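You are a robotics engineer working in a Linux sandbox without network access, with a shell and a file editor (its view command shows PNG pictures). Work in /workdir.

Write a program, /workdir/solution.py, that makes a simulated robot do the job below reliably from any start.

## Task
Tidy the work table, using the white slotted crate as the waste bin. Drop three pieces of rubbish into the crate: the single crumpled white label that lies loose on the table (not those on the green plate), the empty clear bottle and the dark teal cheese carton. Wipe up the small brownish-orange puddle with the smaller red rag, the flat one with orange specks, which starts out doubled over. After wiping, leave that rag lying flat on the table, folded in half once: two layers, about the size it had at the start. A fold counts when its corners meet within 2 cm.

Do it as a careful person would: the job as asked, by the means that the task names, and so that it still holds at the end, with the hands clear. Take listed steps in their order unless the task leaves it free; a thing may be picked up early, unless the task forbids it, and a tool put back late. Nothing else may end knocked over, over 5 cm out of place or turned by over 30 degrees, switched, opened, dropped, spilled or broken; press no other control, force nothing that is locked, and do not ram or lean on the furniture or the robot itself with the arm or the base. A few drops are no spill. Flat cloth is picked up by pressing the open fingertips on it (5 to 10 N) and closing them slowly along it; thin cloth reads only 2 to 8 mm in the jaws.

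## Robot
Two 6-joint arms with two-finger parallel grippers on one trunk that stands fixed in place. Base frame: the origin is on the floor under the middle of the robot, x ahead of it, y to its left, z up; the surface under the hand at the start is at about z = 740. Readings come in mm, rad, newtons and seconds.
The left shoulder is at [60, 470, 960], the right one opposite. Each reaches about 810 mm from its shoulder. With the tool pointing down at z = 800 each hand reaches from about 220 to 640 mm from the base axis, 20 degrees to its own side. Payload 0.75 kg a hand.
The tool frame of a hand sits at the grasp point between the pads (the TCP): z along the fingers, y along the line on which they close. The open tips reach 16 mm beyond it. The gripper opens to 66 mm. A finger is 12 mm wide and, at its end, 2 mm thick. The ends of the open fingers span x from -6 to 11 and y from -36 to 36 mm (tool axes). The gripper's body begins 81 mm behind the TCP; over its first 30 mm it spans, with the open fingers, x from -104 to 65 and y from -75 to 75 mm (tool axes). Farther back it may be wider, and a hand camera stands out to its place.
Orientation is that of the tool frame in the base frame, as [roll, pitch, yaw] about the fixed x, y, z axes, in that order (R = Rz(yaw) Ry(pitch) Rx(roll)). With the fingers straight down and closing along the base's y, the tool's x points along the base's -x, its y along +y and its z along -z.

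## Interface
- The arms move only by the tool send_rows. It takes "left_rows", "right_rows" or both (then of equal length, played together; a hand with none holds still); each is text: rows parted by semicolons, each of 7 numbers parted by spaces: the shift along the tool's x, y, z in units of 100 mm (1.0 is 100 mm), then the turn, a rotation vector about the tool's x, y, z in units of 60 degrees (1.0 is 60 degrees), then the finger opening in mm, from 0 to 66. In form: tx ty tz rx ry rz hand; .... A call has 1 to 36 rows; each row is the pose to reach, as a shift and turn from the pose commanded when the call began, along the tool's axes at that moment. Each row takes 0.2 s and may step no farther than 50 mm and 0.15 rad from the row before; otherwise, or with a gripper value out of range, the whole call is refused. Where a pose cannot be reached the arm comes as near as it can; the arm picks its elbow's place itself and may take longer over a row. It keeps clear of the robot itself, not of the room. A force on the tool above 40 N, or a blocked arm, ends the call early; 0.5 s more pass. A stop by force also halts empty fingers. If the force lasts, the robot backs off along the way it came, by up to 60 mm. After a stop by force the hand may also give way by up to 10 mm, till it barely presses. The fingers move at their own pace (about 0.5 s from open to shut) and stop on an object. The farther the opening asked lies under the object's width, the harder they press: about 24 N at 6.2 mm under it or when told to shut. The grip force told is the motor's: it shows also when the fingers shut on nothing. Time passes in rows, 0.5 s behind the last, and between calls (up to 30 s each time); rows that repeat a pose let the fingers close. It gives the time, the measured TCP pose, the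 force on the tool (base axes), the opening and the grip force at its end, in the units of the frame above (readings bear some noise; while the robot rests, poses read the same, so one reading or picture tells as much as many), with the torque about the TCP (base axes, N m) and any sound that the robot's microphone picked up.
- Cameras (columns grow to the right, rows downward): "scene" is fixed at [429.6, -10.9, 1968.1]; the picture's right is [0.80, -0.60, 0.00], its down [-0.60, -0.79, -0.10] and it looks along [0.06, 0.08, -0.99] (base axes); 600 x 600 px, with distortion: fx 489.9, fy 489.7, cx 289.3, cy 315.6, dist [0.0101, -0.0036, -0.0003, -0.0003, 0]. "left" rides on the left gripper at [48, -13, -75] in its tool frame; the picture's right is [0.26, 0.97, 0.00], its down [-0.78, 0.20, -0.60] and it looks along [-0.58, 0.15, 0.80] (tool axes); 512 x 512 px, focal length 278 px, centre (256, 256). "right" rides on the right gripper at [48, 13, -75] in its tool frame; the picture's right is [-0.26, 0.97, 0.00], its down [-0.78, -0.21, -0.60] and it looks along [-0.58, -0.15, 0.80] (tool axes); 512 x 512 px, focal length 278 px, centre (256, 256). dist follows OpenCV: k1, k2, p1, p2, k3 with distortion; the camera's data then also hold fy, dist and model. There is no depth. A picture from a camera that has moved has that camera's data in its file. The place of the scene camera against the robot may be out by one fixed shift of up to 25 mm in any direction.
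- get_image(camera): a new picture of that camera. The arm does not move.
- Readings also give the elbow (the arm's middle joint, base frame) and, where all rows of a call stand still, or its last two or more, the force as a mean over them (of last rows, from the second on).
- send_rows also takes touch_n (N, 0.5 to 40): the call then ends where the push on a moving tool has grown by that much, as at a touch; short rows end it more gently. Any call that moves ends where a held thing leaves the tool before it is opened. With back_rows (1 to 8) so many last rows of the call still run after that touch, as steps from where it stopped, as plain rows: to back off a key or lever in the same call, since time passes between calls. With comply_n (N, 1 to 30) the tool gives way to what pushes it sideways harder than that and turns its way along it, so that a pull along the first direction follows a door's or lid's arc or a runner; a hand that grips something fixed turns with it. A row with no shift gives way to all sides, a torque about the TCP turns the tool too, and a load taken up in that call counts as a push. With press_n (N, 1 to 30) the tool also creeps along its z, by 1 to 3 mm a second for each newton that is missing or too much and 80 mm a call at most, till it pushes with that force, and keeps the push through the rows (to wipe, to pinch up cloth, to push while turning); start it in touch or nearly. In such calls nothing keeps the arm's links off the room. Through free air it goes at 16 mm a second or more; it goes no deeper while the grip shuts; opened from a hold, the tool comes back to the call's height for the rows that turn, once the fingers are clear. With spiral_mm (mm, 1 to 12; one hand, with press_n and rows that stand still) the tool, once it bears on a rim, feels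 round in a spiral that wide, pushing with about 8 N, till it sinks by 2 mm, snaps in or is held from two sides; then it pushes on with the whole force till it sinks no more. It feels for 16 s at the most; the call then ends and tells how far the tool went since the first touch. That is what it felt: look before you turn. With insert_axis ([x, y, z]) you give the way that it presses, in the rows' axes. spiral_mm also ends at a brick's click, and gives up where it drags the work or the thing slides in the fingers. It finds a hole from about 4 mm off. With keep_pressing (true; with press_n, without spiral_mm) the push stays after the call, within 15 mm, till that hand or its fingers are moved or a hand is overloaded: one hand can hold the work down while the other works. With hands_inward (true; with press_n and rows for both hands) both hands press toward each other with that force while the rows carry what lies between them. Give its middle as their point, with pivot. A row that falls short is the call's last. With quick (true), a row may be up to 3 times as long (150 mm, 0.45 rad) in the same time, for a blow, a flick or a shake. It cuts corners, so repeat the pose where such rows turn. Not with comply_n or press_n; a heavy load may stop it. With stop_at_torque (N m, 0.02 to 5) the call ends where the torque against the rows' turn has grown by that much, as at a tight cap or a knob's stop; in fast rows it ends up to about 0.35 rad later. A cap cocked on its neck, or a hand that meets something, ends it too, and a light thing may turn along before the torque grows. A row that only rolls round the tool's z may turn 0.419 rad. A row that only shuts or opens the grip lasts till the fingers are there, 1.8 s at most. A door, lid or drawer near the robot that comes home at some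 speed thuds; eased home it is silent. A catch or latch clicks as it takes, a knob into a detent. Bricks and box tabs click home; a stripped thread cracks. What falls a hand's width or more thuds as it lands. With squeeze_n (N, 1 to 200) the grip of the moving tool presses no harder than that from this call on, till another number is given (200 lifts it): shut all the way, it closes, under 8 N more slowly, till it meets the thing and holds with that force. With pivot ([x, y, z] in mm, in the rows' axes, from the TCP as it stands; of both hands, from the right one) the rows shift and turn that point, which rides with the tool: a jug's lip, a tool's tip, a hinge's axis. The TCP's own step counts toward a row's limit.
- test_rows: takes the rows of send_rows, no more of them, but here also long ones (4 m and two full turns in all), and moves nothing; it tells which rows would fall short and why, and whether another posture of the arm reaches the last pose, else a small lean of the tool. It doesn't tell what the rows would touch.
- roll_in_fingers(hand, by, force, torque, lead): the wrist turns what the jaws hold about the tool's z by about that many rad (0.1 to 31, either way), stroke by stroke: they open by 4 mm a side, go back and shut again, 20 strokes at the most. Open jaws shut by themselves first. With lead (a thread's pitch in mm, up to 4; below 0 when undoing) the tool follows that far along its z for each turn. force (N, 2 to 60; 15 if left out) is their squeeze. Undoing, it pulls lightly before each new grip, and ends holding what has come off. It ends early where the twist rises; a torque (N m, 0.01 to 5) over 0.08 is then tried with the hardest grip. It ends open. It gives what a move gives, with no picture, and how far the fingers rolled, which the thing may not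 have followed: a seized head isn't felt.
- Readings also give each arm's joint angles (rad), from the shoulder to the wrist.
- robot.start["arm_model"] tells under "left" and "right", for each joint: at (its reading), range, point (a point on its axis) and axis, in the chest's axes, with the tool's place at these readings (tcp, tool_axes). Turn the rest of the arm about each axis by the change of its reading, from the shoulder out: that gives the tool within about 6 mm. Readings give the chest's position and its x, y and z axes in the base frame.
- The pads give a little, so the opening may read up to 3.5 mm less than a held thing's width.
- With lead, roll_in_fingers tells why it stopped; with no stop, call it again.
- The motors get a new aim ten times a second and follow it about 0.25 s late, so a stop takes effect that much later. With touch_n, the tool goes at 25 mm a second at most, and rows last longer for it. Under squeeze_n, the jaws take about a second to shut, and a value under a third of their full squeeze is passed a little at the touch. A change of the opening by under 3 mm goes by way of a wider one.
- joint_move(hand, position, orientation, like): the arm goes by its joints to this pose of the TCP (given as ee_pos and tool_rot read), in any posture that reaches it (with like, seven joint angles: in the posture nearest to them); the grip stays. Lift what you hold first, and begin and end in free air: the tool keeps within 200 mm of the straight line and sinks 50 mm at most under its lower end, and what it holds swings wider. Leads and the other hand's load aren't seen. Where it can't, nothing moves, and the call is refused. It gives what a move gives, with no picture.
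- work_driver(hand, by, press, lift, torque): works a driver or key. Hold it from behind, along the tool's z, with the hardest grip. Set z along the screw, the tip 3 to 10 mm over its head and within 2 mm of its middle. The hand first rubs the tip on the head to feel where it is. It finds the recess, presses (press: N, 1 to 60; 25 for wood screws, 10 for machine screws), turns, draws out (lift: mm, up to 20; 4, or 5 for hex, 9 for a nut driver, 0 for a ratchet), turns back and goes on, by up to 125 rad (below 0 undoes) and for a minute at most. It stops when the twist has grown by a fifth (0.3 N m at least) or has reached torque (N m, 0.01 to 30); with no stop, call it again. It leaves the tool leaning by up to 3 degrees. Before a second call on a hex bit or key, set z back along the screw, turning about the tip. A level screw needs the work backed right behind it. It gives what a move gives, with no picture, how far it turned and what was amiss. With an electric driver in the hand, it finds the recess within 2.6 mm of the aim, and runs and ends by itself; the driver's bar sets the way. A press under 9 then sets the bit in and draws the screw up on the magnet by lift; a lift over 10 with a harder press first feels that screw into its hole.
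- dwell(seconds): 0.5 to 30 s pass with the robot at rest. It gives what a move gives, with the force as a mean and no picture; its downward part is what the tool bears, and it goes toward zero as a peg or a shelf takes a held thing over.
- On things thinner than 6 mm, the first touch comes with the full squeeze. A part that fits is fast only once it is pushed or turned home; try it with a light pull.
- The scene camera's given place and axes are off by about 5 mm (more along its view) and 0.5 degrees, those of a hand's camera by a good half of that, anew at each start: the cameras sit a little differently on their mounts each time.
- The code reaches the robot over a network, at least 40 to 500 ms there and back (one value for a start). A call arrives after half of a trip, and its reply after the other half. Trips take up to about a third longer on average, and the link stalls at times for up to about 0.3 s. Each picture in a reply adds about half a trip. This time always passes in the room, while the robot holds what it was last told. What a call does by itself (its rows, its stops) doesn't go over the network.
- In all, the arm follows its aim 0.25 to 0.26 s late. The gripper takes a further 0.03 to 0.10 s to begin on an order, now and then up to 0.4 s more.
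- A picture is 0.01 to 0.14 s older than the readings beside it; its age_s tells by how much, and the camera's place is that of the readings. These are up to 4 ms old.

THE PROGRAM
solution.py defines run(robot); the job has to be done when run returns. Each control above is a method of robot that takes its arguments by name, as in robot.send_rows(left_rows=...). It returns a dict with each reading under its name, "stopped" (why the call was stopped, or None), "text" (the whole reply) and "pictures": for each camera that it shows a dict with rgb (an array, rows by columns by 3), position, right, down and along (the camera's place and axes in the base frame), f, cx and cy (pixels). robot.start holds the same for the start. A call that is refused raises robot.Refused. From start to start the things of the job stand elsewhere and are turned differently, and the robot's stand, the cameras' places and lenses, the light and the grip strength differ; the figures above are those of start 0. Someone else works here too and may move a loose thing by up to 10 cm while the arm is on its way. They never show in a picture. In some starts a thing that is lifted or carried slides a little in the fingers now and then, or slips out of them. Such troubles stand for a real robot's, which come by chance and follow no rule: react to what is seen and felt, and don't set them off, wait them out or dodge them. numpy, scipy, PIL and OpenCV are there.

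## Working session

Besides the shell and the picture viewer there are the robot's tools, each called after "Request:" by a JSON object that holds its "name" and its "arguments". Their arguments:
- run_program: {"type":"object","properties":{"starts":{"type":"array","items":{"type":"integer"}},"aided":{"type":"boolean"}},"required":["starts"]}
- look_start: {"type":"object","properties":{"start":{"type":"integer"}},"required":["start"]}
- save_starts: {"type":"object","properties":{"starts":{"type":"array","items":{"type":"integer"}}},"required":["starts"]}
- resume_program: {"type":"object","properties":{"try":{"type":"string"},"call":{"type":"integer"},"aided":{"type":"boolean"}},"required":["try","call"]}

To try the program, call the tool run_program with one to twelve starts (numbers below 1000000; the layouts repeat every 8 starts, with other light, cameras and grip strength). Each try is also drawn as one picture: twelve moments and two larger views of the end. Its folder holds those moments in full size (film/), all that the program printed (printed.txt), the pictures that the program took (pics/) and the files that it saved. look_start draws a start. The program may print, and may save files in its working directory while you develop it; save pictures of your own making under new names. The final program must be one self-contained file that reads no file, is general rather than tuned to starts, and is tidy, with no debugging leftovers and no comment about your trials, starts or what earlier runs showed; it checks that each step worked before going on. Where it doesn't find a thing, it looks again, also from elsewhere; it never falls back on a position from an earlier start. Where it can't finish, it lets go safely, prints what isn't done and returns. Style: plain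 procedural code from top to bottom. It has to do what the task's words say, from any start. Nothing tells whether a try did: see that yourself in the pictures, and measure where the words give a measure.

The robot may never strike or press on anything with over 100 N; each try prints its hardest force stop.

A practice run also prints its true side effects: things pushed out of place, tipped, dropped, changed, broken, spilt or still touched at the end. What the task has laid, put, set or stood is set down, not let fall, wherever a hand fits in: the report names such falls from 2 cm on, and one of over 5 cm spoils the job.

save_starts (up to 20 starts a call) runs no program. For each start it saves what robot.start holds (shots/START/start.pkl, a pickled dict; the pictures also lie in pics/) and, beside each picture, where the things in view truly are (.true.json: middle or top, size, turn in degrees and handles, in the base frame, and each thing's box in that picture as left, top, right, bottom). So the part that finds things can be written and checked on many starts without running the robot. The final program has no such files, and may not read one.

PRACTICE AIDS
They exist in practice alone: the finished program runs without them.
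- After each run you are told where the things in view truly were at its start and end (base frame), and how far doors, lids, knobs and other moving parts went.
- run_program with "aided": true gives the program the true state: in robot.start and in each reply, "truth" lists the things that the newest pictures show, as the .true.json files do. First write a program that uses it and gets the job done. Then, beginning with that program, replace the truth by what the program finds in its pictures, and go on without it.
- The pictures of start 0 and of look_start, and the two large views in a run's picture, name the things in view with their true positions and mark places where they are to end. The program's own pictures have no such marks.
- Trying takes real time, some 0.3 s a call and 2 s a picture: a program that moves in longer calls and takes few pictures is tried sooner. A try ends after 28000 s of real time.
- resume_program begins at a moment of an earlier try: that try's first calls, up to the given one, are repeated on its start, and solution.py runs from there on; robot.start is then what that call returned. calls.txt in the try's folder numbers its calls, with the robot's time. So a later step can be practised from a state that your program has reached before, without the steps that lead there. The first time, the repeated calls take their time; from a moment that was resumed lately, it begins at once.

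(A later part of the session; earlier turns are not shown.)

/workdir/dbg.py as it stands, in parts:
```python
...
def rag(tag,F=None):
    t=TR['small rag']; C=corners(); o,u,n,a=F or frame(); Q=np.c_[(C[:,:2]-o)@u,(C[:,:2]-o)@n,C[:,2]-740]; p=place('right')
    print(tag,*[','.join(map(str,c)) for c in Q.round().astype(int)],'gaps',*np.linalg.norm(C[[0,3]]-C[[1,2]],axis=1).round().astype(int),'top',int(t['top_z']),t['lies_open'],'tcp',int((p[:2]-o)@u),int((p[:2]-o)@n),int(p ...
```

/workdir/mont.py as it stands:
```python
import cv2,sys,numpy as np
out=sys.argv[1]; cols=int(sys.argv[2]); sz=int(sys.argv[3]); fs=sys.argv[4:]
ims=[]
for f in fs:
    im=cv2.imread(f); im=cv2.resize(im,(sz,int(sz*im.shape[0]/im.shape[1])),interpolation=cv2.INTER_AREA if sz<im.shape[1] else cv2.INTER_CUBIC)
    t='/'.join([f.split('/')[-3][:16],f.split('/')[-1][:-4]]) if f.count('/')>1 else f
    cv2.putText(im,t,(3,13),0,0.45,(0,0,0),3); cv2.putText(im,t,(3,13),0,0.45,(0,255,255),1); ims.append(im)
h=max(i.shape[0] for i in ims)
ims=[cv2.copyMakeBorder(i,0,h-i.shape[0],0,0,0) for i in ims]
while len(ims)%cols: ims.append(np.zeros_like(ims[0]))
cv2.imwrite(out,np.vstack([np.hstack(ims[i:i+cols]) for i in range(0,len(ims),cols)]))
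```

Request:
{"name": "run_program", "arguments": {"starts": [0,8,3,1], "aided": true}}

```text
start 0: the program ran to its end; ended at 63 s after 46 calls; force stops 0; side effects: none; picture: runs/016_start0/film.png
truly, at the start (base frame, mm): crumpled label middle [360.0, 200.0, 742.0], its own corners [[342.0, 220.0, 740.0], [338.0, 184.0, 742.0], [378.0, 180.0, 742.0], [382.0, 216.0, 740.0]], 100% lying open; slotted crate middle [785.0, 331.0, 812.0], turned -6.0 degrees; empty bottle middle [432.0, 248.0, 817.0], turned -44.0 degrees; cheese carton middle [320.0, 100.0, 757.0], turned -90.0 degrees; small rag middle [380.0, -20.0, 742.0], its own corners [[278.0, -24.0, 740.0], [300.0, -20.0, 743.0], [465.0, -64.0, 744.0], [446.0, -92.0, 740.0]], 69% lying open; white work table top [588.0, -83.0, 740.0], turned -90.0 degrees; bottle cap middle [432.0, 248.0, 888.0], turned -44.0 degrees; paper label middle [542.0, -141.0, 751.0], its own corners [[557.0, -165.0, 745.0], [565.0, -126.0, 748.0], [528.0, -119.0, 762.0], [518.0, -157.0, 753.0]], 100% lying open; paper label middle [526.0, -175.0, 750.0], its own corners [[505.0, -192.0, 756.0], [510.0, -152.0, 756.0], [548.0, -157.0, 746.0], [543.0, -197.0, 745.0]], 100% lying open; paper label middle [540.0, -151.0, 751.0], its own corners [[516.0, -141.0, 761.0], [552.0, -126.0, 752.0], [566.0, -162.0, 746.0], [528.0, -177.0, 749.0]], 100% lying open; glue cap middle [461.0, -271.0, 753.0], turned -56.0 degrees; paper label middle [537.0, -206.0, 748.0], its own corners [[516.0, -188.0, 753.0], [520.0, -228.0, 753.0], [559.0, -223.0, 746.0], [554.0, -184.0, 743.0]], 100% lying open; paper label middle [581.0, -115.0, 750.0], its own corners [[608.0, -107.0, 750.0], [573.0, -89.0, 759.0], [554.0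, -123.0, 751.0], [589.0, -141.0, 743.0]], 100% lying open; bottle cap middle [690.0, -64.0, 888.0], turned -94.0 degrees; paper label middle [585.0, -125.0, 749.0], its own corners [[605.0, -106.0, 751.0], [604.0, -145.0, 744.0], [564.0, -144.0, 746.0], [566.0, -105.0, 754.0]], 100% lying open; paper label middle [554.0, -193.0, 745.0], its own corners [[566.0, -219.0, 744.0], [529.0, -205.0, 750.0], [543.0, -167.0, 746.0], [580.0, -182.0, 743.0]], 100% lying open
truly, at the end (base frame, mm): crumpled label middle [360.0, 200.0, 742.0], its own corners [[342.0, 220.0, 740.0], [338.0, 184.0, 742.0], [378.0, 180.0, 742.0], [382.0, 216.0, 740.0]], 100% lying open; slotted crate middle [785.0, 331.0, 812.0], turned -6.0 degrees; empty bottle middle [432.0, 248.0, 817.0], turned -44.0 degrees; cheese carton middle [320.0, 100.0, 757.0], turned -90.0 degrees; small rag middle [333.0, -195.0, 744.0], its own corners [[234.0, -181.0, 740.0], [256.0, -180.0, 743.0], [392.0, -263.0, 743.0], [380.0, -266.0, 745.0]], 60% lying open; white work table top [588.0, -83.0, 740.0], turned -90.0 degrees; glue cap middle [461.0, -271.0, 753.0], turned -56.0 degrees; bottle cap middle [432.0, 248.0, 888.0], turned -44.0 degrees; paper label middle [526.0, -175.0, 750.0], its own corners [[505.0, -192.0, 756.0], [510.0, -152.0, 756.0], [548.0, -157.0, 746.0], [543.0, -197.0, 745.0]], 100% lying open; paper label middle [537.0, -206.0, 748.0], its own corners [[516.0, -188.0, 753.0], [520.0, -228.0, 753.0], [559.0, -223.0, 746.0], [554.0, -184.0, 743.0]], 100% lying open; paper label middle [545.0, -218.0, 748.0], its own corners [[521.0, -204.0, 751.0], [531.0, -242.0, 753.0], [569.0, -233.0, 746.0], [559.0, -194.0, 745.0]], 100% lying open; paper label middle [553.0, -232.0, 749.0],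 its own corners [[565.0, -207.0, 746.0], [528.0, -219.0, 752.0], [542.0, -256.0, 757.0], [578.0, -244.0, 746.0]], 100% lying open; paper label middle [540.0, -151.0, 751.0], its own corners [[516.0, -141.0, 761.0], [552.0, -126.0, 752.0], [566.0, -162.0, 746.0], [528.0, -177.0, 749.0]], 100% lying open; paper label middle [556.0, -237.0, 748.0], its own corners [[583.0, -243.0, 744.0], [562.0, -210.0, 743.0], [529.0, -231.0, 751.0], [551.0, -265.0, 753.0]], 100% lying open; paper label middle [542.0, -141.0, 751.0], its own corners [[557.0, -165.0, 745.0], [565.0, -126.0, 748.0], [528.0, -119.0, 762.0], [518.0, -157.0, 753.0]], 100% lying open; paper label middle [554.0, -193.0, 745.0], its own corners [[566.0, -219.0, 744.0], [529.0, -205.0, 750.0], [543.0, -167.0, 746.0], [580.0, -182.0, 743.0]], 100% lying open
on 10,55,0 31,47,3 201,59,4 188,90,0 gaps 23 34 top 751 0.68 tcp 115 67 758 g 9.9 o 278 33 a -10
wiped 10,55,0 31,48,3 201,59,4 188,90,0 gaps 23 34 top 751 0.68 tcp 115 70 758 g 9.6 o 222 -135 a -9
left 10,55,0 31,47,3 201,60,4 187,90,0 gaps 23 33 top 751 0.69 tcp 103 90 895 g 66.0 o 222 -134 a -10
touch 10,55,0 31,47,3 201,60,6 188,90,0 gaps 23 33 top 751 0.69 tcp 178 34 758 g 24.0 
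pinched 11,55,0 32,47,3 189,54,3 191,77,5 gaps 23 23 top 759 0.61 tcp 178 34 758 g 2.1 
lifted 17,56,0 38,48,3 192,54,14 195,74,1 gaps 23 24 top 770 0.6 tcp 178 34 770 g 2.1 
half 18,53,0 38,46,3 186,73,15 185,85,4 gaps 21 17 top 772 0.54 tcp 174 52 771 g 2.1 
pulled 20,43,0 42,39,3 179,92,15 164,95,7 gaps 22 18 top 772 0.49 tcp 168 70 772 g 2.1 
open 20,43,0 42,38,3 188,83,9 170,94,10 gaps 22 22 top 782 0.52 tcp 167 70 763 g 23.7 
end 20,43,0 42,38,3 191,94,3 180,99,5 gaps 22 13 top 759 0.6 tcp 104 88 903 g 65.7

start 8: the program ran to its end; ended at 59 s after 38 calls; force stops 0; side effects: none; picture: runs/016_start8/film.png
truly, at the start (base frame, mm): crumpled label middle [360.0, 200.0, 742.0], its own corners [[342.0, 220.0, 740.0], [338.0, 183.0, 742.0], [378.0, 180.0, 742.0], [382.0, 216.0, 740.0]], 100% lying open; slotted crate middle [785.0, 331.0, 812.0], turned -6.0 degrees; empty bottle middle [432.0, 248.0, 817.0], turned -44.0 degrees; cheese carton middle [320.0, 100.0, 757.0], turned -90.0 degrees; small rag middle [380.0, -20.0, 742.0], its own corners [[278.0, -24.0, 740.0], [300.0, -20.0, 743.0], [465.0, -64.0, 744.0], [446.0, -92.0, 740.0]], 69% lying open; white work table top [587.0, -84.0, 740.0], turned -90.0 degrees; bottle cap middle [432.0, 248.0, 888.0], turned -44.0 degrees; paper label middle [542.0, -142.0, 751.0], its own corners [[557.0, -165.0, 745.0], [565.0, -126.0, 748.0], [528.0, -120.0, 762.0], [518.0, -157.0, 753.0]], 100% lying open; paper label middle [526.0, -175.0, 750.0], its own corners [[505.0, -192.0, 756.0], [510.0, -153.0, 756.0], [548.0, -157.0, 746.0], [543.0, -197.0, 745.0]], 100% lying open; paper label middle [540.0, -152.0, 751.0], its own corners [[516.0, -141.0, 761.0], [552.0, -126.0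, 752.0], [566.0, -163.0, 746.0], [528.0, -177.0, 749.0]], 100% lying open; glue cap middle [461.0, -271.0, 753.0], turned -57.0 degrees; paper label middle [537.0, -206.0, 748.0], its own corners [[516.0, -188.0, 753.0], [520.0, -228.0, 753.0], [559.0, -224.0, 746.0], [554.0, -184.0, 743.0]], 100% lying open; paper label middle [581.0, -115.0, 750.0], its own corners [[608.0, -107.0, 750.0], [573.0, -89.0, 759.0], [554.0, -123.0, 751.0], [589.0, -141.0, 743.0]], 100% lying open; bottle cap middle [690.0, -64.0, 888.0], turned -94.0 degrees; paper label middle [565.0, -163.0, 745.0], its own corners [[575.0, -189.0, 744.0], [591.0, -152.0, 744.0], [554.0, -137.0, 749.0], [539.0, -174.0, 748.0]], 100% lying open; paper label middle [585.0, -125.0, 749.0], its own corners [[605.0, -106.0, 751.0], [604.0, -145.0, 744.0], [564.0, -144.0, 746.0], [566.0, -105.0, 754.0]], 100% lying open
truly, at the end (base frame, mm): crumpled label middle [360.0, 200.0, 742.0], its own corners [[342.0, 220.0, 740.0], [338.0, 183.0, 742.0], [378.0, 180.0, 742.0], [382.0, 216.0, 740.0]], 100% lying open; slotted crate middle [785.0, 331.0, 812.0], turned -6.0 degrees; empty bottle middle [432.0, 248.0, 817.0], turned -44.0 degrees; cheese carton middle [320.0, 100.0, 757.0], turned -90.0 degrees; small rag middle [332.0, -200.0, 745.0], its own corners [[234.0, -185.0, 740.0], [256.0, -184.0, 743.0], [391.0, -265.0, 746.0], [371.0, -268.0, 752.0]], 57% lying open; white work table top [587.0, -84.0, 740.0], turned -90.0 degrees; bottle cap middle [432.0, 248.0, 888.0], turned -44.0 degrees; glue cap middle [461.0, -271.0, 753.0], turned -57.0 degrees; paper label middle [526.0, -175.0, 750.0], its own corners [[505.0, -192.0, 756.0], [510.0, -153.0, 756.0], [548.0, -157.0, 746.0], [543.0,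 -197.0, 745.0]], 100% lying open; paper label middle [537.0, -206.0, 748.0], its own corners [[516.0, -188.0, 753.0], [520.0, -228.0, 753.0], [559.0, -224.0, 746.0], [554.0, -184.0, 743.0]], 100% lying open; paper label middle [545.0, -219.0, 748.0], its own corners [[521.0, -204.0, 751.0], [531.0, -243.0, 753.0], [569.0, -233.0, 746.0], [559.0, -194.0, 745.0]], 100% lying open; paper label middle [553.0, -232.0, 749.0], its own corners [[565.0, -207.0, 746.0], [528.0, -219.0, 752.0], [542.0, -256.0, 757.0], [578.0, -245.0, 746.0]], 100% lying open; paper label middle [540.0, -152.0, 751.0], its own corners [[516.0, -141.0, 761.0], [552.0, -126.0, 752.0], [566.0, -163.0, 746.0], [528.0, -177.0, 749.0]], 100% lying open; paper label middle [556.0, -237.0, 748.0], its own corners [[583.0, -244.0, 744.0], [562.0, -210.0, 743.0], [529.0, -231.0, 751.0], [551.0, -265.0, 753.0]], 100% lying open; paper label middle [554.0, -193.0, 745.0], its own corners [[566.0, -219.0, 744.0], [529.0, -205.0, 750.0], [543.0, -168.0, 746.0], [580.0, -182.0, 743.0]], 100% lying open; paper label middle [542.0, -142.0, 751.0], its own corners [[557.0, -165.0, 745.0], [565.0, -126.0, 748.0], [528.0, -120.0, 762.0], [518.0, -157.0, 753.0]], 100% lying open
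on 10,55,0 30,46,3 201,59,4 188,90,0 gaps 23 34 top 751 0.68 tcp 113 70 758 g 10.4 o 278 32 a -10
wiped 10,55,0 31,48,3 201,58,4 188,90,0 gaps 23 34 top 751 0.68 tcp 112 73 758 g 10.1 o 222 -138 a -9
left 10,55,0 31,47,3 201,60,4 187,90,0 gaps 23 34 top 751 0.68 tcp 102 91 895 g 66.1 o 220 -141 a -8
touch 10,55,0 31,47,3 200,60,6 187,90,0 gaps 23 33 top 751 0.68 tcp 177 37 758 g 18.2 
pinched 12,54,0 33,46,3 201,46,8 191,79,3 gaps 23 35 top 763 0.62 tcp 177 36 758 g 1.8 
lifted 15,57,0 35,48,3 201,46,21 193,77,1 gaps 22 37 top 776 0.61 tcp 175 37 773 g 1.8 
half 18,49,0 38,43,3 197,66,22 177,89,2 gaps 21 36 top 781 0.54 tcp 172 54 774 g 1.8 
pulled 20,42,0 40,38,3 190,86,21 167,101,6 gaps 21 30 top 782 0.5 tcp 167 72 774 g 1.8 
open 19,41,0 41,37,3 194,81,10 166,101,12 gaps 22 34 top 774 0.52 tcp 167 73 762 g 18.0 
end 19,41,0 41,37,3 186,98,6 167,104,12 gaps 22 21 top 762 0.57 tcp 97 88 902 g 65.5

start 3: the program ran to its end; ended at 67 s after 40 calls; force stops 0; side effects: none; picture: runs/016_start3/film.png
truly, at the start (base frame, mm): crumpled label middle [360.0, 200.0, 742.0], its own corners [[342.0, 220.0, 740.0], [338.0, 184.0, 742.0], [378.0, 180.0, 742.0], [382.0, 216.0, 740.0]], 100% lying open; slotted crate middle [751.0, 328.0, 812.0], turned -99.0 degrees; empty bottle middle [443.0, 228.0, 817.0], turned -32.0 degrees; cheese carton middle [320.0, 100.0, 757.0], turned -90.0 degrees; small rag middle [380.0, -20.0, 742.0], its own corners [[278.0, -24.0, 740.0], [300.0, -20.0, 743.0], [465.0, -64.0, 744.0], [446.0, -92.0, 740.0]], 69% lying open; white work table top [588.0, -83.0, 740.0], turned -90.0 degrees; bottle cap middle [443.0, 228.0, 888.0], turned -32.0 degrees; paper label middle [526.0, -175.0, 750.0], its own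 corners [[505.0, -192.0, 756.0], [510.0, -152.0, 756.0], [548.0, -157.0, 746.0], [543.0, -197.0, 745.0]], 100% lying open; paper label middle [542.0, -141.0, 751.0], its own corners [[557.0, -165.0, 745.0], [565.0, -126.0, 748.0], [528.0, -119.0, 762.0], [518.0, -157.0, 753.0]], 100% lying open; paper label middle [540.0, -151.0, 751.0], its own corners [[516.0, -141.0, 761.0], [552.0, -126.0, 752.0], [566.0, -162.0, 746.0], [528.0, -177.0, 749.0]], 100% lying open; glue cap middle [461.0, -271.0, 753.0], turned -56.0 degrees; paper label middle [537.0, -206.0, 748.0], its own corners [[516.0, -188.0, 753.0], [520.0, -228.0, 753.0], [559.0, -223.0, 746.0], [554.0, -184.0, 743.0]], 100% lying open; paper label middle [581.0, -115.0, 750.0], its own corners [[608.0, -107.0, 750.0], [573.0, -89.0, 759.0], [554.0, -123.0, 751.0], [589.0, -141.0, 743.0]], 100% lying open; paper label middle [565.0, -163.0, 745.0], its own corners [[575.0, -189.0, 744.0], [591.0, -152.0, 744.0], [554.0, -137.0, 749.0], [539.0, -174.0, 748.0]], 100% lying open; paper label middle [554.0, -193.0, 745.0], its own corners [[566.0, -219.0, 744.0], [529.0, -205.0, 750.0], [543.0, -167.0, 746.0], [580.0, -182.0, 743.0]], 100% lying open; paper label middle [545.0, -218.0, 748.0], its own corners [[521.0, -204.0, 751.0], [531.0, -242.0, 753.0], [569.0, -233.0, 746.0], [559.0, -194.0, 745.0]], 100% lying open
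truly, at the end (base frame, mm): crumpled label middle [360.0, 200.0, 742.0], its own corners [[342.0, 220.0, 740.0], [338.0, 184.0, 742.0], [378.0, 180.0, 742.0], [382.0, 216.0, 740.0]], 100% lying open; slotted crate middle [751.0, 328.0, 812.0], turned -99.0 degrees; empty bottle middle [443.0, 228.0, 817.0], turned -32.0 degrees; cheese carton middle [320.0, 100.0, 757.0], turned -90.0 degrees; small rag middle [323.0, -196.0, 743.0], its own corners [[223.0, -193.0, 740.0], [248.0, -197.0, 744.0], [390.0, -262.0, 742.0], [390.0, -261.0, 740.0]], 60% lying open; white work table top [588.0, -83.0, 740.0], turned -90.0 degrees; glue cap middle [461.0, -271.0, 753.0], turned -56.0 degrees; bottle cap middle [443.0, 228.0, 888.0], turned -32.0 degrees; paper label middle [526.0, -175.0, 750.0], its own corners [[505.0, -192.0, 756.0], [510.0, -152.0, 756.0], [548.0, -157.0, 746.0], [543.0, -197.0, 745.0]], 100% lying open; paper label middle [537.0, -206.0, 748.0], its own corners [[516.0, -188.0, 753.0], [520.0, -228.0, 753.0], [559.0, -223.0, 746.0], [554.0, -184.0, 743.0]], 100% lying open; paper label middle [545.0, -218.0, 748.0], its own corners [[521.0, -204.0, 751.0], [531.0, -242.0, 753.0], [569.0, -233.0, 746.0], [559.0, -194.0, 745.0]], 100% lying open; paper label middle [553.0, -232.0, 749.0], its own corners [[565.0, -207.0, 746.0], [528.0, -219.0, 752.0], [542.0, -256.0, 757.0], [578.0, -244.0, 746.0]], 100% lying open; paper label middle [556.0, -237.0, 748.0], its own corners [[583.0, -243.0, 744.0], [562.0, -210.0, 743.0], [529.0, -231.0, 751.0], [551.0, -265.0, 753.0]], 100% lying open; paper label middle [540.0, -151.0, 751.0], its own corners [[516.0, -141.0, 761.0], [552.0, -126.0, 752.0], [566.0, -162.0, 746.0], [528.0, -177.0, 749.0]], 100% lying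 open; paper label middle [554.0, -193.0, 745.0], its own corners [[566.0, -219.0, 744.0], [529.0, -205.0, 750.0], [543.0, -167.0, 746.0], [580.0, -182.0, 743.0]], 100% lying open; paper label middle [542.0, -141.0, 751.0], its own corners [[557.0, -165.0, 745.0], [565.0, -126.0, 748.0], [528.0, -119.0, 762.0], [518.0, -157.0, 753.0]], 100% lying open
on 10,55,0 31,46,3 201,60,4 187,90,0 gaps 23 33 top 751 0.69 tcp 114 70 760 g 10.1 o 278 32 a -10
wiped 10,55,0 31,47,3 201,60,4 188,90,0 gaps 23 34 top 751 0.67 tcp 114 73 758 g 9.6 o 218 -139 a -8
left 10,55,0 30,47,3 200,59,4 187,90,0 gaps 22 34 top 751 0.68 tcp 101 91 896 g 66.1 o 217 -141 a -8
touch 10,55,0 31,47,3 202,58,4 188,89,0 gaps 23 34 top 751 0.68 tcp 170 35 759 g 24.1 
pinched 11,50,0 34,44,3 189,60,4 188,91,0 gaps 23 31 top 758 0.65 tcp 172 33 759 g 1.7 
lifted 12,50,0 36,47,3 190,61,22 187,94,0 gaps 24 39 top 769 0.65 tcp 170 32 780 g 1.7 
half 12,50,0 37,48,3 185,80,21 187,94,0 gaps 25 25 top 768 0.6 tcp 167 51 779 g 1.7 
pulled 12,50,0 37,48,4 178,98,20 187,94,0 gaps 25 23 top 767 0.54 tcp 162 69 778 g 1.7 
open 12,50,0 38,50,4 185,94,1 187,94,0 gaps 26 2 top 758 0.59 tcp 162 69 764 g 24.1 
end 12,50,0 38,50,4 187,95,2 187,94,0 gaps 26 2 top 757 0.6 tcp 107 88 902 g 65.8

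start 1: the program ran to its end; ended at 54 s after 37 calls; force stops 0; side effects: none; picture: runs/016_start1/film.png
truly, at the start (base frame, mm): crumpled label middle [360.0, 250.0, 742.0], its own corners [[342.0, 270.0, 740.0], [338.0, 234.0, 742.0], [378.0, 230.0, 742.0], [382.0, 266.0, 740.0]], 100% lying open; slotted crate middle [785.0, 295.0, 812.0], turned -91.0 degrees; empty bottle middle [426.0, 203.0, 817.0], turned -29.0 degrees; cheese carton middle [320.0, 150.0, 757.0], turned -90.0 degrees; small rag middle [380.0, 30.0, 742.0], its own corners [[278.0, 26.0, 740.0], [300.0, 30.0, 743.0], [465.0, -14.0, 744.0], [446.0, -42.0, 740.0]], 69% lying open; white work table top [588.0, -33.0, 740.0], turned -90.0 degrees; bottle cap middle [426.0, 203.0, 888.0], turned -29.0 degrees; paper label middle [526.0, -125.0, 750.0], its own corners [[505.0, -142.0, 756.0], [510.0, -102.0, 756.0], [548.0, -107.0, 746.0], [543.0, -147.0, 745.0]], 100% lying open; glue cap middle [461.0, -221.0, 753.0], turned -56.0 degrees; paper label middle [542.0, -91.0, 751.0], its own corners [[557.0, -115.0, 745.0], [565.0, -76.0, 748.0], [528.0, -69.0, 762.0], [518.0, -107.0, 753.0]], 100% lying open; paper label middle [540.0, -101.0, 751.0], its own corners [[516.0, -91.0, 761.0], [552.0, -76.0, 752.0], [566.0, -112.0, 746.0], [528.0, -127.0, 749.0]], 100% lying open; paper label middle [537.0, -156.0, 748.0], its own corners [[516.0, -138.0, 753.0], [520.0, -178.0, 753.0], [559.0, -173.0, 746.0], [554.0, -134.0, 743.0]], 100% lying open; paper label middle [565.0, -113.0, 745.0], its own corners [[575.0, -139.0, 744.0], [591.0, -102.0, 744.0], [554.0, -87.0, 749.0], [539.0, -124.0, 748.0]], 100% lying open; paper label middle [581.0, -65.0, 750.0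], its own corners [[608.0, -57.0, 750.0], [573.0, -39.0, 759.0], [554.0, -73.0, 751.0], [589.0, -91.0, 743.0]], 100% lying open; paper label middle [545.0, -168.0, 748.0], its own corners [[521.0, -154.0, 751.0], [531.0, -192.0, 753.0], [569.0, -183.0, 746.0], [559.0, -144.0, 745.0]], 100% lying open; paper label middle [554.0, -143.0, 745.0], its own corners [[566.0, -169.0, 744.0], [529.0, -155.0, 750.0], [543.0, -117.0, 746.0], [580.0, -132.0, 743.0]], 100% lying open
truly, at the end (base frame, mm): crumpled label middle [360.0, 250.0, 742.0], its own corners [[342.0, 270.0, 740.0], [338.0, 234.0, 742.0], [378.0, 230.0, 742.0], [382.0, 266.0, 740.0]], 100% lying open; slotted crate middle [785.0, 295.0, 812.0], turned -91.0 degrees; empty bottle middle [426.0, 203.0, 817.0], turned -29.0 degrees; cheese carton middle [320.0, 150.0, 757.0], turned -90.0 degrees; small rag middle [322.0, -150.0, 745.0], its own corners [[224.0, -141.0, 740.0], [247.0, -147.0, 744.0], [386.0, -220.0, 743.0], [381.0, -215.0, 740.0]], 56% lying open; white work table top [588.0, -33.0, 740.0], turned -90.0 degrees; glue cap middle [461.0, -221.0, 753.0], turned -56.0 degrees; bottle cap middle [426.0, 203.0, 888.0], turned -29.0 degrees; paper label middle [526.0, -125.0, 750.0], its own corners [[505.0, -142.0, 756.0], [510.0, -102.0, 756.0], [548.0, -107.0, 746.0], [543.0, -147.0, 745.0]], 100% lying open; paper label middle [537.0, -156.0, 748.0], its own corners [[516.0, -138.0, 753.0], [520.0, -178.0, 753.0], [559.0, -173.0, 746.0], [554.0, -134.0, 743.0]], 100% lying open; paper label middle [545.0, -168.0, 748.0], its own corners [[521.0, -154.0, 751.0], [531.0, -192.0, 753.0], [569.0, -183.0, 746.0], [559.0, -144.0, 745.0]], 100% lying open; paper label middle [553.0, -182.0,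 749.0], its own corners [[565.0, -157.0, 746.0], [528.0, -169.0, 752.0], [542.0, -206.0, 757.0], [578.0, -194.0, 746.0]], 100% lying open; paper label middle [556.0, -187.0, 748.0], its own corners [[583.0, -193.0, 744.0], [562.0, -160.0, 743.0], [529.0, -181.0, 751.0], [551.0, -215.0, 753.0]], 100% lying open; paper label middle [540.0, -101.0, 751.0], its own corners [[516.0, -91.0, 761.0], [552.0, -76.0, 752.0], [566.0, -112.0, 746.0], [528.0, -127.0, 749.0]], 100% lying open; paper label middle [554.0, -143.0, 745.0], its own corners [[566.0, -169.0, 744.0], [529.0, -155.0, 750.0], [543.0, -117.0, 746.0], [580.0, -132.0, 743.0]], 100% lying open; paper label middle [542.0, -91.0, 751.0], its own corners [[557.0, -115.0, 745.0], [565.0, -76.0, 748.0], [528.0, -69.0, 762.0], [518.0, -107.0, 753.0]], 100% lying open
on 10,55,0 31,47,3 200,59,4 188,90,0 gaps 23 34 top 751 0.69 tcp 112 71 757 g 10.3 o 278 82 a -10
wiped 12,56,0 32,46,3 201,58,4 185,89,0 gaps 23 35 top 751 0.67 tcp 111 71 757 g 9.2 o 223 -88 a -10
left 12,56,0 32,47,3 201,59,4 186,90,0 gaps 23 34 top 751 0.67 tcp 102 90 893 g 65.6 o 224 -84 a -13
touch 12,56,0 32,47,3 201,59,3 187,89,0 gaps 23 34 top 751 0.67 tcp 176 43 758 g 23.5 
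pinched 13,55,0 36,56,3 186,57,7 177,88,5 gaps 24 31 top 755 0.62 tcp 177 42 758 g 1.6 
lifted 13,55,0 36,56,3 187,59,1 180,90,1 gaps 24 31 top 761 0.64 tcp 176 42 771 g 1.6 
half 13,55,0 36,56,3 183,78,1 180,91,1 gaps 24 13 top 761 0.58 tcp 173 60 771 g 1.6 
pulled 12,54,0 36,56,4 177,96,2 180,91,0 gaps 24 6 top 764 0.53 tcp 167 77 771 g 1.6 
open 13,55,0 36,56,4 189,94,3 183,90,0 gaps 24 8 top 762 0.56 tcp 169 77 765 g 24.3 
end 13,55,0 36,56,4 189,94,3 183,90,0 gaps 24 8 top 762 0.56 tcp 105 90 901 g 65.9
```

```bash
cd /workdir
python3 mont.py v/a.png 4 400 $(for s in 0 8 3 1; do ls runs/016_start$s/pics/*_right.png | tail -4; done)
```

```text
(no output)
```

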